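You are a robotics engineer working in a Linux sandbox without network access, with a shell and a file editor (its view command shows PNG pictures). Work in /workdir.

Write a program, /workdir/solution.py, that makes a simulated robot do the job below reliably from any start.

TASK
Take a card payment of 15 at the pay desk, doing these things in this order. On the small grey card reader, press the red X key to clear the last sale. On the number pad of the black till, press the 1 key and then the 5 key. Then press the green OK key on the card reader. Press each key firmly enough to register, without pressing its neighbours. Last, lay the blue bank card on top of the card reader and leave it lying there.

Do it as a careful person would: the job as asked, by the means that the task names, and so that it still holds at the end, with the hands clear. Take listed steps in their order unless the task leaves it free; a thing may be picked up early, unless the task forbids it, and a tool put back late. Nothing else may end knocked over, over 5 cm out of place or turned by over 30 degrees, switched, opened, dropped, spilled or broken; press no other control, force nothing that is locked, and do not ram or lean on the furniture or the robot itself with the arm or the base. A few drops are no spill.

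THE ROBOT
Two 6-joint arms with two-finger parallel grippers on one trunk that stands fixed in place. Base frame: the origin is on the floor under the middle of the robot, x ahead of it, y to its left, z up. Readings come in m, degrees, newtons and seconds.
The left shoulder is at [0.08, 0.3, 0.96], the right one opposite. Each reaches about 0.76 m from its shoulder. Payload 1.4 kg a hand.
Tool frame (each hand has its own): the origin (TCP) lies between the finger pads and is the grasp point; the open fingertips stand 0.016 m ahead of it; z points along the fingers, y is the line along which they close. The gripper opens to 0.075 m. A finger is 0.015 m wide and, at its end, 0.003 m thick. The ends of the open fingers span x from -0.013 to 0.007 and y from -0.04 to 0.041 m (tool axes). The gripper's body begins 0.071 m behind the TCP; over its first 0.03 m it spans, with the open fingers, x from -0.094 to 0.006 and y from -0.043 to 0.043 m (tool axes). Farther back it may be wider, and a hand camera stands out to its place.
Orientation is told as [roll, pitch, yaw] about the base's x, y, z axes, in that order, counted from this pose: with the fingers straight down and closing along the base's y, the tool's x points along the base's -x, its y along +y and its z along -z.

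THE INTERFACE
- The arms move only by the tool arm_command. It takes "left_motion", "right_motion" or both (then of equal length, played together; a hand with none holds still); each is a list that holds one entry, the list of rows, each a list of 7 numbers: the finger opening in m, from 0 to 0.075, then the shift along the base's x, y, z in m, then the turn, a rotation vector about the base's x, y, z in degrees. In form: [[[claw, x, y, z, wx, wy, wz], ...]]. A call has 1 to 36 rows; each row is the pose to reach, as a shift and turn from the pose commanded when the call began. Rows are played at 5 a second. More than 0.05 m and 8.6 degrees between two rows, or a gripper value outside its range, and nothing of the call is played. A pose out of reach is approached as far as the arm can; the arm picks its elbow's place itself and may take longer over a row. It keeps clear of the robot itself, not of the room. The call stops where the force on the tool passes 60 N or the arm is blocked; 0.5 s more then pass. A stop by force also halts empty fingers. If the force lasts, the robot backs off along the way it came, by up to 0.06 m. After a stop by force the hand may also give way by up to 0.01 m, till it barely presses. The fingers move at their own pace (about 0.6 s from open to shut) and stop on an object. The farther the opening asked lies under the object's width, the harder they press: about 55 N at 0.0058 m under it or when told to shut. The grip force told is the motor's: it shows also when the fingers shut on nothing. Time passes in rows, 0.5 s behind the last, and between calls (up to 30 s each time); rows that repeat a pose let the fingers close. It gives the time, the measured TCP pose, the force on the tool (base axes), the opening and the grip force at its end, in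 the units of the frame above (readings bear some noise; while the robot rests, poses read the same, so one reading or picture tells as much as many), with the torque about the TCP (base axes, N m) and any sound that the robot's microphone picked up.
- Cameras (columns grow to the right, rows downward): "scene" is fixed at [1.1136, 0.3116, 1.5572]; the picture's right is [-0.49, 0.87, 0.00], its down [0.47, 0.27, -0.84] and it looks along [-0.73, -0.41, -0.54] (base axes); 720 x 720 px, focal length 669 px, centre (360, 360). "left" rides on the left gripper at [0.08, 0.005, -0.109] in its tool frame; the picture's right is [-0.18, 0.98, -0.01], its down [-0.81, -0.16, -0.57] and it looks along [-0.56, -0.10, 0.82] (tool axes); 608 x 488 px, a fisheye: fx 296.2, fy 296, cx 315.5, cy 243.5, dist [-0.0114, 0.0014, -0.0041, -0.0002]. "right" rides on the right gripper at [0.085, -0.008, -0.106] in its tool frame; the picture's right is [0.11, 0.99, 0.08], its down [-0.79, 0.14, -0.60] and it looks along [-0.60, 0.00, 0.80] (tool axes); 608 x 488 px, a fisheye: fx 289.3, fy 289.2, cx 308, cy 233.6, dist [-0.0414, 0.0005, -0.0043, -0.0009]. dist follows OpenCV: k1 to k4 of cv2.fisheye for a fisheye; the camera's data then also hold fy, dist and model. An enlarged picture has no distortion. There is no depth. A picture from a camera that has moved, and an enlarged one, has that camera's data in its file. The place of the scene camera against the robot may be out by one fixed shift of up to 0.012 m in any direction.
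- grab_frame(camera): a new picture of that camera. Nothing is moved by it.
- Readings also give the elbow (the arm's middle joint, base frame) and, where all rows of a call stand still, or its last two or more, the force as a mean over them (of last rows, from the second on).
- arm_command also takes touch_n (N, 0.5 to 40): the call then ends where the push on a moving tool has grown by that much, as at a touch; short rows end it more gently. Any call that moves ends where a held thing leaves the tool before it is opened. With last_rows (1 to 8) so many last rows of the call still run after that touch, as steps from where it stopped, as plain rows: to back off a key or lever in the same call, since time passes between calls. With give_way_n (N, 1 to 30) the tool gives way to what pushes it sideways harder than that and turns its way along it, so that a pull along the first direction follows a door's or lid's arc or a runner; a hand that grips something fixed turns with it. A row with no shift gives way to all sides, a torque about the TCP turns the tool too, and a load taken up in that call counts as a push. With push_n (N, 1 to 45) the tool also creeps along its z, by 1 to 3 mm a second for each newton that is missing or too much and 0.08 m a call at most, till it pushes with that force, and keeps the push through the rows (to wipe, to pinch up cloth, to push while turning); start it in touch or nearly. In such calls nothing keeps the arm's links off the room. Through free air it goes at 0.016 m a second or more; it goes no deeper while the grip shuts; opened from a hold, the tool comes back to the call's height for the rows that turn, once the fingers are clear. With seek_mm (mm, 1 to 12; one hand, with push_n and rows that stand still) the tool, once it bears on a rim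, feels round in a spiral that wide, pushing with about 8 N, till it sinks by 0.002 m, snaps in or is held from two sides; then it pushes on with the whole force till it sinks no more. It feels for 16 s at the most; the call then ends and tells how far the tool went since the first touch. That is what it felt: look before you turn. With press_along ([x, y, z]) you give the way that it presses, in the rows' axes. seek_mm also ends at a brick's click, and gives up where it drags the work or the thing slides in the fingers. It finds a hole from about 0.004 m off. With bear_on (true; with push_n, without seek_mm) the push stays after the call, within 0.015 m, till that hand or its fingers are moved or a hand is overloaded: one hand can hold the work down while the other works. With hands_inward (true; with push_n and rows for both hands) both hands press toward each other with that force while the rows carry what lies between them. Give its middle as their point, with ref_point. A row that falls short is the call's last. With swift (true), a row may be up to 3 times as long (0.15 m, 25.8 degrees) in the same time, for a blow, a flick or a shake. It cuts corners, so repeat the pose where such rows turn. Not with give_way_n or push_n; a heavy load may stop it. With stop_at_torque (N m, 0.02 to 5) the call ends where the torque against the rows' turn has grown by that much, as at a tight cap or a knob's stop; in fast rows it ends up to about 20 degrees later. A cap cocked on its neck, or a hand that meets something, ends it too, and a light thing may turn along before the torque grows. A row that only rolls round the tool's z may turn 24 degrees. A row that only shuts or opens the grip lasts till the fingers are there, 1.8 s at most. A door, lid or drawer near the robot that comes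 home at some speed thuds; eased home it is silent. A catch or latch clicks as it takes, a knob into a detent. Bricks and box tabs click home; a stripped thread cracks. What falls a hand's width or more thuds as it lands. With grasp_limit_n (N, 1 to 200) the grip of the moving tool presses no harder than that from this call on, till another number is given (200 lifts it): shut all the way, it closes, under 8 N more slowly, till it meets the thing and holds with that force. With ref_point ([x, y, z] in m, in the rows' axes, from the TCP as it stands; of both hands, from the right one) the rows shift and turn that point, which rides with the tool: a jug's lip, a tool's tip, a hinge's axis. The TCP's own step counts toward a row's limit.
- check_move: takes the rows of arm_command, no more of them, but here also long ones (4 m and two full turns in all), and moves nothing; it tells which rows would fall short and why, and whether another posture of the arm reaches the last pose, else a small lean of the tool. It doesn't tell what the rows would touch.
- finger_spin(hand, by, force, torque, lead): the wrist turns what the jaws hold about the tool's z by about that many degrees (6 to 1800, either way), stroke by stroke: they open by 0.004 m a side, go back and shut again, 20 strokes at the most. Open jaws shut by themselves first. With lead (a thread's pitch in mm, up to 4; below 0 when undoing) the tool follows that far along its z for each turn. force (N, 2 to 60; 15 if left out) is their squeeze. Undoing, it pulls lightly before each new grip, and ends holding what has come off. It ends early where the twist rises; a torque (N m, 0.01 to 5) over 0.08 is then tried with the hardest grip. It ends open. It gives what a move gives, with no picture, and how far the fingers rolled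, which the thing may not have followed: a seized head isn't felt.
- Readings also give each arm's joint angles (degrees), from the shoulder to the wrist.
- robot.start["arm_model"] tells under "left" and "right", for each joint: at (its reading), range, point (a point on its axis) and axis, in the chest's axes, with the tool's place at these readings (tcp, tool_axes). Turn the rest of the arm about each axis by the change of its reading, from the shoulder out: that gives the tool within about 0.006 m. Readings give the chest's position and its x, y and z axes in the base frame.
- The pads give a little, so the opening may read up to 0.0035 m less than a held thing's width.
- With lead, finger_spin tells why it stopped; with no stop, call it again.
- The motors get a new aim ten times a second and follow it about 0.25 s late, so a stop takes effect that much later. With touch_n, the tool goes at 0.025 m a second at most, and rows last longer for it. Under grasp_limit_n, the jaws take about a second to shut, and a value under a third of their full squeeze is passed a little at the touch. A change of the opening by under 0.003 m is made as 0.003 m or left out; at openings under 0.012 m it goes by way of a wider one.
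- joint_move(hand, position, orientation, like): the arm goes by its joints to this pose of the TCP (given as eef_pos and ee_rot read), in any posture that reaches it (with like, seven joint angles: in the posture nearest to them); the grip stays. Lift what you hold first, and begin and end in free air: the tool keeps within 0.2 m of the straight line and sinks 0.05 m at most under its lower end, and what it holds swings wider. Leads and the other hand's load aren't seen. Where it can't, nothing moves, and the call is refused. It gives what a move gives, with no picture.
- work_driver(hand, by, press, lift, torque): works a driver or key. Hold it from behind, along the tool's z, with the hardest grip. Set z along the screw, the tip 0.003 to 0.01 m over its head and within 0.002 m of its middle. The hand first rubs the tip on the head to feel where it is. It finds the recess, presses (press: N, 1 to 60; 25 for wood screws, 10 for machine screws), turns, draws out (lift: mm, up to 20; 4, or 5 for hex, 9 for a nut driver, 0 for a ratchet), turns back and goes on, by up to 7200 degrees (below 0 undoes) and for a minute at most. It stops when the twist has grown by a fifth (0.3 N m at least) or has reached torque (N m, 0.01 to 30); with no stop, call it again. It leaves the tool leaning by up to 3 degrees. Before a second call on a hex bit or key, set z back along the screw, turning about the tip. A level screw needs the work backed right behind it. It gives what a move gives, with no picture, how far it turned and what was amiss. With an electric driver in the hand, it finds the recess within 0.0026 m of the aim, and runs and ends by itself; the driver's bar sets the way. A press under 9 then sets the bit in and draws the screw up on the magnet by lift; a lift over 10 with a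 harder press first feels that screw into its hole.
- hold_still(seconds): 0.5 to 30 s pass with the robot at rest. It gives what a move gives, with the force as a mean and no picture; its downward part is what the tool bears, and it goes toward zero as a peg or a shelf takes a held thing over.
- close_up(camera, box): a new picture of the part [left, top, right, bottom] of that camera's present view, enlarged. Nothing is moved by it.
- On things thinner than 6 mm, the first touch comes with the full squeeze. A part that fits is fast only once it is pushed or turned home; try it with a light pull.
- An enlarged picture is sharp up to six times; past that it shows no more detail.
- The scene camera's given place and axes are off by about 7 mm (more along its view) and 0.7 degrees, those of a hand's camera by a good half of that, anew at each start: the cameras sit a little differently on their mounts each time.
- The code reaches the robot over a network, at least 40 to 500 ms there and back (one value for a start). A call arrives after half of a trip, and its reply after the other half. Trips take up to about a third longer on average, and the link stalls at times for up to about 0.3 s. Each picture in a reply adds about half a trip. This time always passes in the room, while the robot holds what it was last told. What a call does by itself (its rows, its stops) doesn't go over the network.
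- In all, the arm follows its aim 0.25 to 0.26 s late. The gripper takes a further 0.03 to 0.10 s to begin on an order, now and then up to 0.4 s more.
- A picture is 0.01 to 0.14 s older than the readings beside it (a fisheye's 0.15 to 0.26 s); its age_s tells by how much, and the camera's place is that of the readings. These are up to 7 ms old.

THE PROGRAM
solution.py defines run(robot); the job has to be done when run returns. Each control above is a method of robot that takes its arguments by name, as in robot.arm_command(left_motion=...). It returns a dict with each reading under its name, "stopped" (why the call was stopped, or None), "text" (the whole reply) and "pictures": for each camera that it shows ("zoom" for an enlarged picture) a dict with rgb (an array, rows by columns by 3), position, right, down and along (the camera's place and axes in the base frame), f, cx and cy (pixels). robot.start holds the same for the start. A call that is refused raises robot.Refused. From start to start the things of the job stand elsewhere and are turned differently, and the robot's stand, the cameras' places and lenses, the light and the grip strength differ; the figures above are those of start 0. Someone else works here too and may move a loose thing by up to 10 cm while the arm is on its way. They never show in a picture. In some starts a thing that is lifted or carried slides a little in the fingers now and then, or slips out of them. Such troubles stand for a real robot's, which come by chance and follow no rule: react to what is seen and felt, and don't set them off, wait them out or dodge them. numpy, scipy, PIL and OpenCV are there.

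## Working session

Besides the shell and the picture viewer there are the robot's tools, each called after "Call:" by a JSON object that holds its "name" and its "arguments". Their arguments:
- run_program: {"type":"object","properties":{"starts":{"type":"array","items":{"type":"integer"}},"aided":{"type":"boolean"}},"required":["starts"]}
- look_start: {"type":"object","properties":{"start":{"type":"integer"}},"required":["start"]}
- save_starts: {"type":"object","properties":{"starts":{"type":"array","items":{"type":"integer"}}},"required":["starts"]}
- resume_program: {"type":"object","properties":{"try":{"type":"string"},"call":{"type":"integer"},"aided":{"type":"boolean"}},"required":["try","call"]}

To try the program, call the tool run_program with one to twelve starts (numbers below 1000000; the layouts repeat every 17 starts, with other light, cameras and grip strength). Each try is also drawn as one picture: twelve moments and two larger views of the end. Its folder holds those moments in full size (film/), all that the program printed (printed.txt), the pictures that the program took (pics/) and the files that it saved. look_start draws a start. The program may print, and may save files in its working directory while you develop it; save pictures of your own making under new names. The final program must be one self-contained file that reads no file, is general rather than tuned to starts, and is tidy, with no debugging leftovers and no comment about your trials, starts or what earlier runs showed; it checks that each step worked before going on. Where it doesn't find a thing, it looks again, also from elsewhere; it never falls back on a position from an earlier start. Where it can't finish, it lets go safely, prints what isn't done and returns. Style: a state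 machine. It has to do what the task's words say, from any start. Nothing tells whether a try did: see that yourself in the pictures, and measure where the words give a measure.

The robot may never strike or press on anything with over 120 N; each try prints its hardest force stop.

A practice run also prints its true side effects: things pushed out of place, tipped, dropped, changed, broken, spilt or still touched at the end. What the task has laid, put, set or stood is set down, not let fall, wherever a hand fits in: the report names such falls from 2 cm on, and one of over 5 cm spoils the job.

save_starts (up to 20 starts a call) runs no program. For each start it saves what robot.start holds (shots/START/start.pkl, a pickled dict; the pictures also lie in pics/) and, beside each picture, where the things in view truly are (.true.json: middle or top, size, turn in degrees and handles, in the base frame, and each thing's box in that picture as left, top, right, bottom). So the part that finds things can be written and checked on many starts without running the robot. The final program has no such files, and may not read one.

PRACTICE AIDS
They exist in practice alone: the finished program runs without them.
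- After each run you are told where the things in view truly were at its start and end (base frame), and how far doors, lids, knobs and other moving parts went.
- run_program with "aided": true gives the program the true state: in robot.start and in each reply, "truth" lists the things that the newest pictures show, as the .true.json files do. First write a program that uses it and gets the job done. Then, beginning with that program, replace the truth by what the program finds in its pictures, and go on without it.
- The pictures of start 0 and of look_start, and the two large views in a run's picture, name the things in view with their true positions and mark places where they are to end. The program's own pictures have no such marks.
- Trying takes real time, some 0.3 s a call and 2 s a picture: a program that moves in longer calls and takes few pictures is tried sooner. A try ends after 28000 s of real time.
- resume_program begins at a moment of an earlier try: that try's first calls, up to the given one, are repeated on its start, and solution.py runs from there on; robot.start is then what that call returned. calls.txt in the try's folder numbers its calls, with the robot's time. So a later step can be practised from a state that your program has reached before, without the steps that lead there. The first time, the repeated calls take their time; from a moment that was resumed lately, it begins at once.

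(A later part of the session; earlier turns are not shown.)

```bash
cd /workdir && cat src/30_keypads.py src/40_card.py
```

```text
# ---------------------------------------------------------------- keypads

@dataclass(eq=False)
class Device:
    """A thing with a keypad. Its own frame stands upright on the counter, y pointing up the keypad."""
    name: str
    pad: Pose           # plane of the key tops
    keys: dict          # label: (column, row)
    pitch: float
    key_size: float
    red: str
    green: str
    light_keys: bool
    panels: list        # (x0, x1, y0, y1, brightness) round the keys; the first spans them all
    solids: list        # (x0, x1, y0, y1, height at y0, height at y1)

    def key(self, label):
        return np.array([*self.keys[label], 0]) * self.pitch

    @property
    def outline(self):
        x0, x1, y0, y1 = self.panels[0][:4]
        return self.pad([[x, y, 0] for x in (x0, x1) for y in (y0, y1)])

    def drawing(self, step):
        """Brightness and redness of the keypad as seen square on."""
        x, y, _ = np.moveaxis(plane_grid(self.panels[0][:4], step), -1, 0)

        def cover(x0, x1, y0, y1):
            return (np.clip(np.minimum(x - x0, x1 - x) / step + 0.5, 0, 1)
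                    * np.clip(np.minimum(y - y0, y1 - y) / step + 0.5, 0, 1))[..., None]

        layers = [(panel[:4], (panel[4], 0)) for panel in self.panels]
        for label in self.keys:
            middle = np.repeat(self.key(label)[:2], 2)
            hue = (label == self.red) - (label == self.green)
            layers.append((middle + np.array([-1, 1, -1, 1]) * 0.5 * self.key_size,
                           (0.55 if hue else float(self.light_keys), hue)))
            layers.append((middle + np.array([-0.15, 0.15, -0.25, 0.25]) * self.key_size,
                           (0.55 if self.light_keys else 0.9, 0.6 * hue)))
        image = np.zeros((*x.shape, 2)) + layers[0][1]
        for box, value in layers:
            image += cover(*box) * (value - image)
        return image.astype(np.float32)


def key_grid(rows, first_column):
    return {label: (first_column + column, row)
            for row, line in enumerate(rows) for column, label in enumerate(line.split()) if label != "."}


READER = Device(
    name="card reader", pad=Pose(np.array([0, -0.074, 0.0261]), rot("x", 10.8)),
    keys=key_grid(["X 0 OK", "7 8 9", "4 5 6", "1 2 3"], -1),
    pitch=0.0165, key_size=0.0135, red="X", green="OK", light_keys=False,
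    panels=[(-0.036, 0.036, -0.009, 0.114, 1.0), (-0.031, 0.031, 0.061, 0.103, -0.2),
            (-0.021, 0.021, 0.074, 0.087, 0.8)],
    solids=[(-0.04, 0.04, -0.085, 0.03, 0.024, 0.044), (-0.04, 0.04, 0.03, 0.085, 0.051, 0.053)])

TILL = Device(
    name="till", pad=Pose(np.array([0, 0, 0.155]), rot("x", 17.7)),
    keys=key_grid(["0 00 C . g h CASH", "1 2 3 . e f SUB", "4 5 6 . c d CARD", "7 8 9 . a b VOID"], -1),
    pitch=0.024, key_size=0.02, red="VOID", green="CASH", light_keys=True,
    panels=[(-0.054, 0.144, -0.027, 0.09, 0.0)],
    solids=[(-0.17, 0.17, -0.1, 0.15, 0.121, 0.201), (-0.17, 0.17, 0.15, 0.28, 0.23, 0.23),
            (-0.18, 0.18, -0.12, 0.28, 0.09, 0.09), (-0.08, 0.08, -0.15, -0.12, 0.06, 0.06)])


def redness(rgb):
    """Above zero where a colour is red, below zero where it is green."""
    r, g, b = np.moveaxis(rgb, -1, 0)
    return (np.maximum(r - np.maximum(g, b), 0) - 1.5 * np.maximum(g - np.maximum(r, 0.9 * b), 0)) \
        / (rgb.max(-1) + 25)


def masked_correlation(image, seen, template):
    """Normalised correlation at each place of the template, over the seen pixels only, and their share."""
    def total(a, b):
        return cv2.matchTemplate(a.astype(np.float32), b.astype(np.float32), cv2.TM_CCORR)

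    ones = np.ones_like(template)
    image = (image - image.mean()) * seen
    count = np.maximum(total(seen, ones), 1)
    mean_i, mean_t = total(image, ones) / count, total(seen, template) / count
    var_i = total(image ** 2, ones) / count - mean_i ** 2
    var_t = total(seen, template ** 2) / count - mean_t ** 2
    covariance = total(image, template) / count - mean_i * mean_t
    return covariance / np.sqrt(np.maximum(var_i, 2e-4) * np.maximum(var_t, 4e-3)), count / ones.size


def match_keypad(view, device, guess, reach, yaws=(0,), heights=(0,)):
    """The best fit of the keypad's drawing within reach of a guessed pose: (score, pose)."""
    step = device.pitch / 12
    x0, x1, y0, y1 = device.panels[0][:4]
    grid = plane_grid((x0 - reach, x1 + reach, y0 - reach, y1 + reach), step)
    drawing = blur(device.drawing(step), 0.9)
    pattern = drawing[..., 0] - blur(drawing[..., 0], 7)
    best = (0.0, guess)
    for yaw, height in product(yaws, heights):
        body = guess.turned(rot("z", yaw), guess(device.pad.p))
        ray = body(device.pad.p) - view.camera.p
        body = body.shifted(ray * height / ray[2])
        pad = body @ device.pad
        seen = view.sees(pad(grid)).astype(np.float32)
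        patch = blur(view.sample(pad(grid)), 0.9)
        grey = log_grey(patch)
        grey -= blur(grey * seen, 7) / (blur(seen, 7) + 1e-3)
        shape, share = masked_correlation(grey, seen, pattern)
        colour, _ = masked_correlation(redness(patch), seen, drawing[..., 1])
        score = (0.65 * shape + 0.35 * colour) * np.minimum(share / 0.4, 1)
        row, column = np.unravel_index(score.argmax(), score.shape)
        if score[row, column] > best[0]:
            best = (score[row, column], body.shifted(pad.R @ [column * step - reach, row * step - reach, 0]))
    return best


def key_glyphs(view, device, pad, slack):
    """Labels of the keys whose lettering shows, and the pixel of each lettering's middle."""
    step = device.pitch / 60
    half = 0.55 * device.pitch
    grid = plane_grid((-half, half, -half, half), step)
    inner = np.abs(grid).max(-1) < 0.4 * device.key_size
    stroke = cv2.getStructuringElement(cv2.MORPH_ELLIPSE, (13, 13))
    labels, pixels = [], []
    for label in device.keys:
        points = pad(grid + device.key(label))
        if len(label) > 2 or not view.sees(points[inner]).all():
            continue
        grey = blur(view.sample(points).min(-1), 0.8)
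        ink = cv2.morphologyEx(grey, cv2.MORPH_BLACKHAT if device.light_keys else cv2.MORPH_TOPHAT, stroke)
        strength = np.percentile(ink[inner], 97)
        parts = [grid[b[:, 1], b[:, 0]] for b in blobs(ink > max(0.5 * strength, 6), 25)]
        parts = [p for p in parts if np.abs(p.mean(0)).max() < slack * device.key_size
                 and np.ptp(p, axis=0).max() < 0.85 * device.key_size]
        if parts:
            low, high = np.vstack(parts).min(0), np.vstack(parts).max(0)
            if 0.28 < (high - low)[1] / device.key_size < 0.75:
                labels.append(label)
                pixels.append(view.project(pad((low + high) / 2 + device.key(label))))
    return labels, np.array(pixels)


def refine_keypad(view, device, guess):
    """The device's exact pose from the lettering of its keys, or None."""
    def misses(pose):
        offsets = pose(points) - view.camera.p
        return offsets - view.rays(pixels) * norm(offsets)[:, None]

    body = guess
    for slack in (0.4, 0.33, 0.33, 0.3):
        labels, pixels = key_glyphs(view, device, body @ device.pad, slack)
        if len(labels) < 4:
            return None
        points = device.pad([device.key(label) for label in labels])
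        body = fit_pose(misses, guess, guess(points.mean(0)), 0.00012)
    good = norm(misses(body)) < 0.035 * device.pitch
    return body if good.sum() >= max(6, 0.7 * len(good)) else None


def keypad_guesses(view, device, height):
    """Poses at which a red and a green patch of the picture would be the device's red and green key."""
    hue = redness(blur(view.rgb, 0.8))
    model = device.pad([device.key(device.red), device.key(device.green)])
    spots = []
    for sign, key in zip((1, -1), model):
        found = []
        for level in (0.1, 0.25):
            mask = cv2.morphologyEx((sign * hue > level).astype(np.uint8), cv2.MORPH_CLOSE, np.ones((3, 3)))
            for blob in blobs(mask, 4):
                points = view.hit(blob, UP * (height + key[2]))
                middle = points.mean(0)
                if (0.3 < norm(np.ptp(points, axis=0)) / device.key_size < 3.5 and within_reach(middle)
                        and all(norm(middle - other) > 0.004 for other in found)):
                    found.append(middle)
        spots.append(found)
    for red, green in product(*spots):
        if 0.7 < norm(green - red) / norm(model[1] - model[0]) < 1.4:
            body = upright(np.zeros(3), heading(green - red) - heading(model[1] - model[0]))
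            yield body.shifted((red + green) / 2 - body(model.mean(0)))


def find_keypad(view, device, height, expected=None):
    """Rough pose of the device in a picture: near where it is expected, else by its coloured keys."""
    fits = [(0.0, None)]
    if expected is not None:
        fits.append(match_keypad(view, device, expected, 0.045, (-5, 0, 5), (-0.012, 0, 0.012)))
    if fits[-1][0] < 0.6:
        fits += [match_keypad(view, device, guess, 0.01, (-12, -6, 0, 6, 12))
                 for guess in keypad_guesses(view, device, height)]
    score, body = max(fits, key=lambda fit: fit[0])
    if score > 0.25:
        depth = 0.04 * (view.camera.p[2] - body(device.pad.p)[2])
        score, body = match_keypad(view, device, body, 0.008, (-3, -1.5, 0, 1.5, 3),
                                   (0,) if view.tip is None else depth * np.arange(-2, 3))
    DEBUG['score'] = score
    return body if score > 0.42 else None


# ---------------------------------------------------------------- the card and the counter
# The card's frame lies in its upper face, x along its length.
# The edge's frame lies on the counter's near edge, x pointing across the counter.

CARD_HALF = np.array([0.043, 0.027])


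class Card:
    name = "bank card"
    outline = np.array([[x, y, 0] for x in (-1, 1) for y in (-1, 1)]) * [*CARD_HALF, 0]


CARD = Card()


def card_outline(count=16):
    """Points along the card's four sides, one side a row, and the outward directions."""
    outward = np.array([[1, 0, 0], [0, 1, 0], [-1, 0, 0], [0, -1, 0]], float)[:, None].repeat(count, 1)
    along = np.cross(UP, outward) * np.linspace(-0.85, 0.85, count)[:, None]
    return (outward + along) * [*CARD_HALF, 0], outward


def box_distance(xy, half):
    """Distance from a centred rectangle; below zero inside it."""
    beyond = np.abs(xy[..., :2]) - half
    return norm(np.maximum(beyond, 0)) + np.minimum(beyond.max(-1), 0)


def blueness(rgb):
    r, g, b = np.moveaxis(np.log(rgb + 20), -1, 0)
    return np.minimum(0.7 * g + 0.3 * b, b + 0.05) - r


def card_guesses(view, plane):
    """Poses in a plane at which a blue patch of the picture would be the card."""
    hue = blueness(blur(view.rgb, 1.2))
    found = []
    for level in np.arange(0.3, -0.11, -0.05):
        mask = cv2.morphologyEx((hue > level).astype(np.uint8), cv2.MORPH_OPEN, np.ones((3, 3)))
        for blob in blobs(mask, 60):
            hull = cv2.convexHull(blob.astype(np.float32))
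            if len(blob) < 0.6 * cv2.contourArea(hull):
                continue
            points = plane.local(view.hit(hull[:, 0], plane.p, plane.R[:, 2]))
            middle, size, angle = cv2.minAreaRect((1000 * points[:, :2]).astype(np.float32))
            if not (55 < max(size) < 125 and 33 < min(size) < 85):
                continue
            card = plane @ upright(np.r_[middle, 0] / 1000, angle + 90 * (size[0] < size[1]))
            scale = 2000 * CARD_HALF.sum() / sum(size)
            for guess in (card.shifted((scale - 1) * (card.p - view.camera.p)), card):
                if (within_reach(guess.p) and abs(plane.local(guess.p)[2]) < 0.07
                        and all(norm(guess.p - other) > 0.006 for other in found)):
                    found.append(guess.p)
                    yield guess


def card_border(view, card, reach):
    """Pixels at which the card's colour ends near each point of its outline, and which of them are clear."""
    points, outward = card_outline()
    pixels = view.project(card(points))
    face = card(plane_grid((-0.032, 0.032, -0.02, 0.02), 0.004))
    shown = view.sees(face)
    if shown.sum() < 20:
        return pixels, np.zeros(points.shape[:2], bool)
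    colour = np.median(view.sample(face)[shown], 0)

    along = unit(np.gradient(pixels, axis=1))
    out = view.project(card(points + reach * outward)) - pixels
    out -= along * (out * along).sum(-1, keepdims=True)
    pixels, along, out = (v.reshape(-1, 1, 2) for v in (pixels, along, out))
    width, reach = 6, np.clip(norm(out), 1.5, 60)
    count = round(2 * reach.max()) + 2 * width
    offsets = np.arange(-count, count + 1) / 2
    lines = pixels + offsets[:, None] * unit(out)
    rgb = np.mean([view.colours(lines + shift * along) for shift in (-1, 0, 1)], 0)

    unlike = np.tanh(np.hypot((blueness(colour) - blueness(rgb)) / 0.2, (log_grey(rgb) - log_grey(colour)) / 0.9))
    unlike = ndimage.uniform_filter1d(unlike, width + 1, axis=1)
    unlike = np.minimum.accumulate(unlike[:, ::-1], axis=1)[:, ::-1]        # passes over the chip and the lettering
    rise = (unlike[:, width:] - 1.5 * unlike[:, :-width])[:, width // 2:-width // 2]
    rise *= np.abs(offsets[width:-width]) <= reach + 1
    window = np.arange(len(rise))[:, None], rise.argmax(1)[:, None] + np.arange(2 * width + 1)
    rgb, lines = rgb[window], lines[window]
    slope = np.maximum((np.gradient(rgb, axis=1) * (rgb[:, -1:] - rgb[:, :1])).sum(-1), 1e-3) ** 2
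    border = (lines * slope[..., None]).sum(1) / slope.sum(1)[:, None]
    clear = (rise.max(1) > 0.12) & view.sees(view.hit(lines, card.p, card.R[:, 2])).all(1) \
        & (blueness(rgb[:, :3].mean(1)) > blueness(rgb[:, -3:].mean(1)) + 0.02)
    return border.reshape(4, -1, 2), clear.reshape(4, -1)


def trace_card(view, guess):
    """The share of the card's outline that shows near a guess and the card's exact pose, or (0, None)."""
    def misses(pose):
        offsets = pose(points) - view.camera.p
        normals = unit(np.cross(offsets, np.cross(UP, outward) @ pose.R.T))
        return (normals * rays).sum(-1) * norm(offsets) * clear

    points, outward = card_outline()
    pixel = max(norm(guess.p - view.camera.p) / view.focal[0], 0.0003)
    card = guess
    for reach, tilt_doubt in ((0.014, 2.0), (0.01, 3.0), (0.005, 4.0), (0.001, 4.0)):
        pixels, clear = card_border(view, card, reach)
        if np.sort(clear.sum(1))[2] < 4:
            return 0.0, None
        rays = view.rays(pixels)
        card = fit_pose(misses, guess, guess.p, 0.7 * pixel, tilt_doubt)
    good = clear & (np.abs(misses(card)) < 1.3 * pixel)
    shown = view.sees(card(points))
    if good.sum(1).min() < 2 or good.sum() < max(0.6 * shown.sum(), 24) or norm(card.p - guess.p) > 0.06:
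        return 0.0, None
    face, around = card(plane_grid((-0.036, 0.036, -0.02, 0.02), 0.004)), card(points + 0.005 * outward)
    face, around = view.sample(face)[view.sees(face)], view.sample(around)[shown]
    even = np.ptp(np.percentile(log_grey(face), [20, 80])) < 0.35
    return (good.mean(), card) if even and np.percentile(blueness(face), 25) > np.median(blueness(around)) + 0.06 \
        else (0.0, None)


def find_card(view, plane, expected=None):
    """Pose of the card, which lies in or near the given plane, or None."""
    share, card = (0.0, None) if expected is None else trace_card(view, expected)
    if card is None:
        fits = [trace_card(view, guess) for guess in card_guesses(view, plane)]
        share, card = max(fits, key=lambda fit: fit[0], default=(0.0, None))
    DEBUG['share'] = share
    return card


def warmth(rgb):
    """High on the counter's wooden front, low on its dark top."""
    r, g, b = np.moveaxis(np.log(rgb + 12), -1, 0)
    return r + g - b


def find_edge(view, guess, reach, length, turn):
    """The counter's near edge in the plane of a guess and within reach of it, or None."""
    edge, clarity = guess, 0.0
    for reach, turns, step in ((reach, np.arange(-turn, turn + 0.1, 0.5), 0.0015),
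                               (0.003, np.arange(-0.8, 0.9, 0.1), 0.0003)):
        grid = plane_grid((-reach - 4 * step, reach + 24 * step, -length / 3, length / 3), step) * [1, 3, 1]
        fits = []
        for angle in turns:
            frame = edge @ upright(np.zeros(3), angle)
            image, seen = warmth(view.sample(frame(grid))), view.sees(frame(grid))
            top = ndimage.maximum_filter1d(image, 19, axis=1)[:, 15:-13]
            seen = seen[:, 1:-27] & seen[:, 7:-21]
            rise = np.tanh(np.maximum(image[:, 2:-26] - top, 0) / 0.7) + 0.3 * (image[:, 3:-25] - image[:, 5:-23])
            score = (rise * seen).sum(0) / np.maximum(seen.sum(0), 0.3 * len(seen))
            fits.append((score.max(), frame @ upright([score.argmax() * step - reach, 0, 0], 0)))
        score, edge = max(fits, key=lambda fit: fit[0])
        clarity = max(clarity, score)
    DEBUG['edge'] = clarity
    return edge if clarity > 0.35 else None


def find_clutter(view, edge):
    """Points of the counter's top on which something lighter than the top shows."""
    grid = edge(plane_grid((0.012, 0.5, -0.7, 0.7), 0.004))
    seen = view.sees(grid)
    light = warmth(view.sample(grid))
    top = ndimage.grey_opening(np.where(seen, light, 9), 35)
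    mask = ndimage.binary_opening(seen & (light > top + 0.8), np.ones((2, 2)))
    return grid[::2, ::2][mask[::2, ::2]]
```

```bash
cd /workdir && cat src/50_arm.py src/60_hand.py
```

```text
# ---------------------------------------------------------------- arm kinematics
# Joints, in degrees: base yaw, shoulder, elbow, wrist pitch, wrist yaw, roll.

ARM_BASE = {"left": np.array([0.06, 0.3, 0.96]), "right": np.array([0.06, -0.3, 0.96])}
JOINT_AXES = "zyyyzx"
LINKS = np.array([[0.02, 0, 0], [0, 0, 0.264], [0.245, 0, 0.06], [0.074, 0, 0], [0, 0, 0],
                  [0.1663 + TIP_AHEAD, 0, -0.044]])
JOINT_ZERO = np.array([0, 0, 90, 0, 0, 0])
JOINT_LOW = np.array([-100, -60, 32, -85, -82, -113])
JOINT_HIGH = np.array([100, 105, 168, 85, 82, 113])
POINTING_AHEAD = rot("y", 90)
POINTING_DOWN = rot("y", 180)


def joint_frames(side, joints):
    """The frame at each joint, then the tip frame."""
    frames, p, R = [], ARM_BASE[side], np.eye(3)
    for axis, angle, link in zip(JOINT_AXES, joints - JOINT_ZERO, LINKS):
        R = R @ rot(axis, angle)
        frames.append(Pose(p, R))
        p = p + R @ link
    return frames + [Pose(p, R @ POINTING_AHEAD)]


def forward(side, joints):
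    return joint_frames(side, joints)[-1]


def inverse(side, tip):
    """Joints for a tip pose; beyond reach the elbow comes out straight, which reachable() rejects."""
    R = tip.R @ POINTING_AHEAD.T
    wrist = tip.p - R @ LINKS[5] - ARM_BASE[side]
    base = heading(wrist)
    R, wrist = rot("z", -base) @ R, rot("z", -base) @ wrist
    pitch, roll = heading((R[0, 0], -R[2, 0])), heading((R[1, 1], -R[1, 2]))
    yaw = np.degrees(np.arcsin(np.clip(R[1, 0], -1, 1)))
    span = wrist - LINKS[0] - rot("y", pitch) @ LINKS[3]
    upper, fore = norm(LINKS[1]), norm(LINKS[2])
    bend = np.arccos(np.clip((span @ span - upper ** 2 - fore ** 2) / (2 * upper * fore), -1, 1))
    shoulder = heading(span[::-2]) - heading((upper + fore * np.cos(bend), fore * np.sin(bend)))
    elbow = np.degrees(bend) + heading(LINKS[2][::2])
    return np.array([base, shoulder, elbow, wrap(pitch - shoulder - elbow + 90), yaw, roll])


def reachable(joints, margin=0.0):
    return bool(np.all(joints > JOINT_LOW + margin) and np.all(joints < JOINT_HIGH - margin))


def jacobian(side, joints):
    """Shift of the tip for each radian of each joint, one joint a row."""
    *frames, tip = joint_frames(side, joints)
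    return np.array([np.cross(f.R[:, "xyz".index(axis)], tip.p - f.p) for f, axis in zip(frames, JOINT_AXES)])


def attitude(bearing, dip, roll):
    """Tool axes with the fingers toward bearing and dip below level; at roll 0 the camera is beneath them."""
    return rot("z", bearing) @ rot("y", dip) @ rot("x", roll) @ POINTING_AHEAD


def arm_spheres(side, joints, opening):
    """Middles and radii of spheres that cover the arm from 0.03 m behind the fingertips to the elbow."""
    frames = joint_frames(side, joints)
    hand = [(x, y * (opening / 2 + finger_thickness(back)), -back, 0)
            for back, far in ((0.03, -0.04), (0.065, -0.094)) for x in (FINGER_FACE, far) for y in (-1, 1)]
    hand += [(x, y, -0.098, 0.014) for x in (-0.004, -0.044, -0.084) for y in (-0.04, 0, 0.04)]
    hand += [(-0.044, 0, -0.14, 0.032), (-0.044, 0, -0.19, 0.038), (0.04, 0, -0.14, 0.012), (0.088, 0, -0.136, 0.02)]
    hand = np.array(hand)
    arm = [frames[3]([0.074, 0, 0.07]), frames[3].p, frames[2]([0.12, 0, 0.06]), frames[2].p]
    return np.vstack([frames[-1](hand[:, :3]), arm]), np.r_[hand[:, 3], 0.045, 0.042, 0.035, 0.05]


# ---------------------------------------------------------------- one hand

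STIFFNESS = np.array([80.0, 80.0, 80.0, 40.0, 10.0, 10.0])      # N m a radian
FRICTION_LAG = np.array([0.2, 0.7, 0.55, 0.45, 0.3, 0.3])       # degrees, until the true lag is learnt
OFFSET_DOUBT = np.array([0.4, 1.5, 1.5, 2.5, 2.5, 2.5])          # degrees
COUNTER_HEIGHT = 0.9                                            # a counter's usual height, refined by sight


class Hand:
    """One arm with its gripper and camera."""

    def __init__(self, robot, side):
        self.robot, self.side = robot, side
        self.readings = robot.start
        self.claw = min(self.opening, 0.075)
        self.command = inverse(side, self.read_tip)
        self.lag = np.array([-FRICTION_LAG, FRICTION_LAG])
        self.offsets = np.zeros(6)
        self.sightings = []
        self.camera_shift = np.zeros(3)
        self.lens = View(robot.start["pictures"][side])
        self.lens.camera = self.read_tip.inverse() @ self.lens.camera

    def reading(self, name):
        return np.array(self.readings[f"{self.side}_{name}"], float)

    @property
    def opening(self):
        return float(self.reading("grip_width"))

    @property
    def read_tip(self):
        R = Rotation.from_euler("xyz", self.reading("ee_rot"), degrees=True).as_matrix() @ POINTING_DOWN
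        return Pose(self.reading("eef_pos") + TIP_AHEAD * R[:, 2], R)

    @property
    def joints(self):
        return inverse(self.side, self.read_tip) + self.offsets

    @property
    def tip(self):
        return forward(self.side, self.joints)

    def look(self, at=None, margin=0.02):
        """The camera's whole view, or an enlarged one of some points."""
        if at is None:
            view = View(self.robot.grab_frame(camera=self.side)["pictures"][self.side])
        else:
            box = self.lens.box_round(self.tip.local(at), margin)
            view = View(self.robot.close_up(camera=self.side, box=box)["pictures"]["zoom"])
        view.tip, view.opening = self.tip, self.opening
        view.camera = view.tip @ (self.read_tip.inverse() @ view.camera).shifted(self.camera_shift)
        DEBUG['view'](view)
        return view

    def learn(self, thing):
        """Learn the joints' reading errors from a thing seen upright on the counter. Returns its better pose."""
        def residuals(x):
            seen = [forward(self.side, joints + x[:6]) @ local for joints, local in self.sightings]
            misses = np.array([[*np.degrees(pose.R[:2, 2]) / 0.7, (pose.p[2] - x[6]) / 0.0025] for pose in seen])
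            misses /= (1 + (norm(misses)[:, None] / 3) ** 2) ** 0.3
            return np.r_[misses.ravel(), x[:6] / OFFSET_DOUBT, (x[6] - COUNTER_HEIGHT) / 0.01]

        self.sightings.append((self.joints - self.offsets, self.tip.inverse() @ thing))
        self.offsets = least_squares(residuals, np.r_[self.offsets, COUNTER_HEIGHT],
                                     x_scale=[1] * 6 + [0.005], max_nfev=6).x[:6]
        return self.tip @ self.sightings[-1][1]

    def play(self, commands, claws):
        """Play rows of joint commands and openings. Returns what the robot told."""
        told, tcp = "", [0, 0, -TIP_AHEAD]
        for first in range(0, len(commands), 36):
            part = commands[first:first + 36]
            start, *poses = [forward(self.side, joints) for joints in (self.command, *part)]
            rows = [np.r_[claw, pose(tcp) - start(tcp), to_rotvec(pose.R @ start.R.T)].tolist()
                    for pose, claw in zip(poses, claws[first:])]
            self.readings = self.robot.arm_command(**{f"{self.side}_motion": [rows]})
            self.command, self.claw = part[-1], rows[-1][0]
            told += self.readings["text"]
            DEBUG['told'](self)
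            if self.readings["stopped"]:
                self.command = inverse(self.side, self.read_tip)
                raise Failure(f"the {self.side} arm was stopped: {self.readings['stopped']}")
        return told

    def steps(self, start, end, speed):
        """Rows from one set of joint angles to the next, at a speed of the fingertips in m/s."""
        change = np.abs(end - start)
        a, b, c = (forward(self.side, joints) for joints in (start, (start + end) / 2, end))
        way = 2 * max(norm(b.p - a.p), norm(c.p - b.p))
        turn = change[0] + abs((end - start)[1:4].sum()) + change[4] + change[5]
        count = max(way / (0.2 * speed), turn / min(70 * speed, 8.0), change.max() / 8.0, 1)
        return list(np.linspace(start, end, int(np.ceil(count)) + 1)[1:])

    def lead(self, start, end):
        """How far the commands have to lead the joints on this move to make up for their friction."""
        share = np.clip(0.5 + (end - start) / 0.6, 0, 1)
        return (1 - share) * self.lag[0] + share * self.lag[1]

    def follow(self, path, speed, forces=(0, 0, 0), claw=None):
        """Go through joint angles, the fingertips pressing with a force at each, the claw easing to an opening."""
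        forces = np.broadcast_to(forces, (len(path), 3))
        commands, last = [self.command], self.joints
        for joints, force in zip(path, forces):
            push = np.degrees(jacobian(self.side, joints) @ force / STIFFNESS)
            commands += self.steps(commands[-1], joints - self.offsets + self.lead(last, joints) + push, speed)
            change, last = joints - last, joints
        claws = list(np.linspace(self.claw, self.claw if claw is None else claw, len(commands)))
        told = self.play(commands[1:] + commands[-1:], claws[1:] + claws[-1:])
        if not forces[-1].any():
            lag = np.clip(self.command + self.offsets - self.joints, -3 * FRICTION_LAG, 3 * FRICTION_LAG)
            self.lag += 0.25 * np.array([change < -0.25, change > 0.25]) * (lag - self.lag)
        return told

    def line(self, start, goal):
        """Joint angles along the straight line between two poses."""
        turn = to_rotvec(goal.R @ start.R.T)
        count = int(np.ceil(max(norm(goal.p - start.p) / 0.015, norm(turn) / 6, 1)))
        path = [inverse(self.side, Pose(start.p + share * (goal.p - start.p), from_rotvec(share * turn) @ start.R))
                for share in np.arange(1, count + 1) / count]
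        if not reachable(path[-1] - self.offsets, -3):
            raise Failure(f"the {self.side} arm cannot reach the place")
        return path

    def move(self, goal, speed=0.06, claw=None):
        self.follow(self.line(self.tip, goal), speed, claw=claw)

    def settle(self, goal, speed=0.04):
        """Move to a pose, and correct until the readings agree with it."""
        for _ in range(3):
            self.move(goal, speed)
            if norm((self.tip.p - goal.p) / [0.0018, 0.0018, 0.0035]) < 1:
                break

    def grip(self, claw):
        self.play([self.command] * 3, [claw] * 3)
```

```bash
cd /workdir && cat src/70_plans.py
```

```text
# ---------------------------------------------------------------- the desk, and plans for the hands

COUNTER_SOLIDS = [(0, 0.8, -1.5, 1.5, 0, 0), (-0.3, 0, -1.5, 1.5, -0.03, -0.03)]    # top, and open drawers
DECK = Pose(np.array([0, 0, 0.0395]), READER.pad.R)     # the reader's sloping top, at its middle
GRIP_DEPTH = 0.014      # how far the fingertips reach over the card's end
GRIP_OPENING = 0.032
EDGE_MARGIN = 0.014     # how far the card's middle stays on the counter while its end overhangs


def solid_distance(points, pose, solids):
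    x, y, z = np.moveaxis(pose.local(points), -1, 0)
    distances = []
    for x0, x1, y0, y1, h0, h1 in solids:
        beyond = np.stack([np.maximum(x0 - x, x - x1), np.maximum(y0 - y, y - y1),
                           z - np.interp(y, (y0, y1), (h0, h1))], -1)
        distances.append(norm(np.maximum(beyond, 0)) + np.minimum(beyond.max(-1), 0))
    return np.min(distances, 0)


def shortfall(value, wanted, scale):
    return (np.maximum(wanted - value, 0) / scale) ** 2


class Desk:
    """What is known of the pay desk, and the planning that needs it."""

    def __init__(self):
        self.height = COUNTER_HEIGHT
        self.edge = None
        self.places = {}
        self.clutter = np.zeros((0, 3))
        self.shunned = []       # hand poses from which a look or a press has failed

    @property
    def top(self):
        """The edge's frame at the counter's height; until the edge is seen, as near as it could be."""
        if self.edge is None:
            return upright([0.2, 0, self.height], 0)
        return upright([*self.edge.p[:2], self.height], self.edge.yaw)

    def device_distance(self, points):
        return np.min([solid_distance(points, self.places[device], device.solids)
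                       if device in self.places else np.ones(np.shape(points)[:-1]) for device in (READER, TILL)], 0)

    def clearance(self, hand, joints, opening, ahead=()):
        """The gap between the desk's things and the arm, with any further points given in its tip frame."""
        middles, radii = arm_spheres(hand.side, joints, opening)
        middles = np.vstack([middles, forward(hand.side, joints)(np.reshape(ahead, (-1, 3)))])
        gaps = np.minimum(solid_distance(middles, self.top, COUNTER_SOLIDS), self.device_distance(middles))
        return (gaps - np.r_[radii, np.zeros(len(ahead))]).min()

    def strain(self, hand, pose, opening):
        """How awkward a pose is: near the arm's limits or near the desk's things."""
        joints = inverse(hand.side, pose)
        read = joints - hand.offsets
        if not reachable(read, 1):
            return np.inf
        gap = self.clearance(hand, joints, opening)
        if gap < 0.004:
            return np.inf
        return (shortfall(gap, 0.03, 0.012) + shortfall(read[2], 58, 14) + (joints[4] / 60) ** 2
                + shortfall(np.minimum(read - JOINT_LOW, JOINT_HIGH - read), 6, 4).sum())

    def cheapest(self, hand, options, opening=0.0):
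        """Of options (cost, poses of the hand), the cheapest once their strain is added."""
        best = (np.inf, None)
        for cost, poses in sorted(options, key=lambda option: option[0]):
            if cost >= best[0]:
                break
            if reachable(inverse(hand.side, poses[0]) - hand.offsets):
                cost += max(self.strain(hand, pose, opening) for pose in poses)
                cost += sum(5 * np.exp(-(norm(to_rotvec(poses[0].R @ bad.R.T)) / 35) ** 2
                                       - (norm(poses[0].p - bad.p) / 0.1) ** 2) for bad in self.shunned)
                best = min(best, (cost, poses), key=lambda option: option[0])
        return best

    def choose(self, hand, options, opening=0.0):
        cost, poses = self.cheapest(hand, options, opening)
        if poses is None:
            raise Failure(f"the {hand.side} arm finds no posture for it")
        DEBUG['log']('plan', round(cost, 1), inverse(hand.side, poses[0]))
        return poses

    def route(self, hand, goal, ahead):
        """Joint angles that lead to a pose, raised as far as it takes to pass over the desk's things."""
        def gap(joints):
            return self.clearance(hand, joints, hand.claw, ahead)

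        start, end = hand.joints, inverse(hand.side, goal)
        wanted = min(gap(start), gap(end), 0.04) - 0.004
        best = (-np.inf, None)
        for lift in (0, 4, 8, 14, 22):
            raised = [np.maximum(joints - [0, 0.3 * lift, lift, 0, 0, 0], JOINT_LOW + 1) for joints in (start, end)]
            path = raised + [end] if lift else [end]
            least = min(gap(joints) for a, b in zip([start] + path, path) for joints in np.linspace(a, b, 12))
            best = max(best, (least, path), key=lambda option: option[0])
            if least >= wanted:
                break
        if best[0] < min(wanted, 0.005):
            raise Failure(f"the {hand.side} arm finds no free way")
        return best[1]

    def obstacles(self):
        """Points of the counter's top that the sliding card has to keep clear of."""
        grid = self.top(plane_grid((0, 0.5, -0.7, 0.7), 0.008))
        distance = self.device_distance(grid + 0.005 * UP)
        return np.vstack([self.clutter, grid[(distance < 0.002) & (distance > -0.012)]])

    def slide_path(self, hand):
        """Poses through which to slide the card to where it can be picked off the edge."""
        start, obstacles = self.top.inverse() @ self.places[CARD], self.top.local(self.obstacles())
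        obstacles = obstacles[norm(obstacles - start.p * [0.5, 1, 0]) < 0.3 + start.p[0] / 2, :2] @ [1, 1j]
        here, share = complex(*start.p[:2]), np.linspace(0.05, 1, 20)
        options = []
        for along, yaw in product(np.arange(-0.18, 0.181, 0.02), (-24, -12, 0, 12, 24)):
            goal, turn = complex(EDGE_MARGIN, here.imag + along), wrap(yaw - start.yaw, 180)
            grasps = grasp_options(self.top @ upright([goal.real, goal.imag, 0], yaw), step=6)
            cost = 0.4 * self.cheapest(hand, grasps, GRIP_OPENING)[0] + (yaw / 20) ** 2
            bends = [complex(x, here.imag + y) for x in {0.06, 0.11, max(here.real, 0.06)}
                     for y in np.arange(-0.16, 0.161, 0.04)]
            for way in [[here, goal]] + [[here, bend, goal] for bend in bends if abs(bend - here) > 0.03]:
                lengths = np.r_[0, np.cumsum(np.abs(np.diff(way)))] + 1e-9
                options.append((cost + 8 * lengths[-1] + 0.4 * len(way) + shortfall(300 * lengths[-1], abs(turn), 8),
                                np.array(way), lengths / lengths[-1], turn))
        best = (np.inf,)
        for cost, way, shares, turn in sorted(options, key=lambda option: option[0]):
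            if cost >= best[0]:
                break
            local = (obstacles[:, None] - np.interp(share, shares, way)) \
                * np.exp(-1j * np.radians(start.yaw + share * turn))
            gaps = box_distance(np.stack([local.real, local.imag], -1), CARD_HALF).min(0, initial=1)
            cost += 4 * shortfall(gaps, 0.025, 0.01).mean() + shortfall(gaps.min(), 0.008, 0.004)
            best = min(best, (cost, way, shares, turn), key=lambda option: option[0])
        if best[0] == np.inf:
            raise Failure("there is no way to slide the card to the edge")
        _, way, shares, turn = best
        DEBUG['log']('slide', round(best[0], 1), np.round(way * 1000), round(wrap(start.yaw, 180)), round(turn))
        return [self.top @ upright([at.real, at.imag, 0], start.yaw + part * turn) for at, part in zip(way, shares)][1:]


def attitudes(hand, point, dips, rolls=range(-120, 121, 15), swings=range(-45, 46, 15)):
    bearing = heading(point - ARM_BASE[hand.side])
    return (attitude(bearing + swing, dip, roll) for swing, dip, roll in product(swings, dips, rolls))


def touching(point, R, normal=UP):
    """The pose in which the shut fingertips touch a point of a surface."""
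    return Pose(point - R @ (np.clip(-4 * normal @ R, -1, 1) * [0.0042, 0.0018, 0]), R)


def lookout_options(hand, point, normal=UP):
    """Poses, well clear of a point, from which the hand's camera has a good view of it."""
    for R in attitudes(hand, point, range(30, 81, 10), range(-120, 121, 30), (-30, 0, 30)):
        for height, back in product((0.09, 0.15), (0.0, 0.06)):
            pose = Pose(point + height * UP - back * R[:, 2], R)
            eye = pose(hand.lens.camera.p)
            ray = unit(point - eye)
            beside_fingers = (ray - unit(pose.p - eye)) @ R[:, 0]
            yield (shortfall(-ray @ normal, 0.9, 0.15) + shortfall(beside_fingers, 0.2, 0.1) + 3 * (0.15 - height)
                   + shortfall(ray @ R @ hand.lens.camera.R[:, 2], 0.88, 0.05)), [pose]


def press_options(hand, device, body, label):
    """Poses with one corner of the fingertips on a key, and above it with the other keys in view."""
    pad = body @ device.pad
    normal, key = pad.R[:, 2], pad(device.key(label))
    keys = pad([device.key(other) for other in device.keys])
    for R in attitudes(hand, key, range(30, 86, 5)):
        tilt, lean = -normal @ R[:, 0], np.degrees(np.arccos(np.clip(-normal @ R[:, 2], -1, 1)))
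        if 0.12 < tilt < 0.7 and lean < 58:
            pose = touching(key, R, normal)
            hover = pose.shifted(0.02 * normal)
            eye = hover(hand.lens.camera.p)
            shown = (~hidden_by_hand(hand.lens.camera.p, hover.local(keys), 0.0)).mean()
            yield ((lean / 35) ** 2 + ((tilt - 0.36) / 0.18) ** 2 + shortfall(shown, 1, 0.25)
                   + shortfall(unit(eye - keys.mean(0)) @ normal, 0.8, 0.12)), [pose, pose.shifted(0.06 * normal)]


def stroke_options(hand, start, end, twist):
    """Poses for sliding a flat thing from one point to another under the fingertips, twisting it on the way."""
    for R in attitudes(hand, (start + end) / 2, range(40, 81, 5), range(-105, 106, 15), (-30, -15, 0, 15, 30)):
        if 0.1 < -R[2, 0] < 0.7:
            first, last = touching(start, rot("z", -twist / 2) @ R), touching(end, rot("z", twist / 2) @ R)
            yield (((R[2, 0] + 0.25) / 0.25) ** 2 + (R[2, 1] / 0.3) ** 2 + shortfall(-last.R[0, 0], 0.6, 0.6)), \
                [first, last, first.shifted(0.04 * UP), last.shifted(0.04 * UP)]


def upper_side(R):
    """The direction in which the upper finger opens."""
    return R[:, 1] * np.sign(R[2, 1])


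def grasp_options(card, rolls=(-90, 90), step=2):
    """Poses with the card's overhanging end (toward its -x) between the fingers, and short of that."""
    for dip, roll in product(range(28, 53, step), rolls):
        R = card.R @ attitude(0, dip, roll)
        middle = card([GRIP_DEPTH / 2 - CARD_HALF[0], 0, -0.0015])
        pose = Pose(middle + GRIP_DEPTH / 2 * (R[:, 2] @ card.R[:, 0]) * R[:, 2], R)
        yield ((dip - 28) / 12) ** 2, [pose, pose.shifted(0.025 * UP - 0.03 * R[:, 2])]


def lay_options(reader, roll):
    """Poses that hold the card just over the reader, then have it lying there with the lower finger beside it."""
    for side, skew, dip in product((1, -1), range(-45, 46, 5), (14, 18, 22, 26, 32)):
        cos, sin = np.cos(np.radians(skew)), np.sin(np.radians(skew))
        inside = (CARD_HALF[0] - GRIP_DEPTH) * cos - FINGER_FACE * abs(sin) - 0.005
        up_slope = 0.025 - CARD_HALF[1] * cos - CARD_HALF[0] * max(side * sin, -0.6 * side * sin)
        card = reader @ DECK @ upright([side * (inside - 0.04), up_slope, 0], skew + 180 * (side < 0))
        R = card.R @ attitude(0, dip, roll)
        low = Pose(card([-CARD_HALF[0], 0, 0]) + GRIP_DEPTH * R[:, 2], R)
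        rise = 2 * CARD_HALF[0] * np.tan(np.radians(dip)) + 0.004
        yield (skew / 18) ** 2 + ((dip - 14) / 8) ** 2, [low.shifted(lift * upper_side(R)) for lift in (rise, 0.016)]
```

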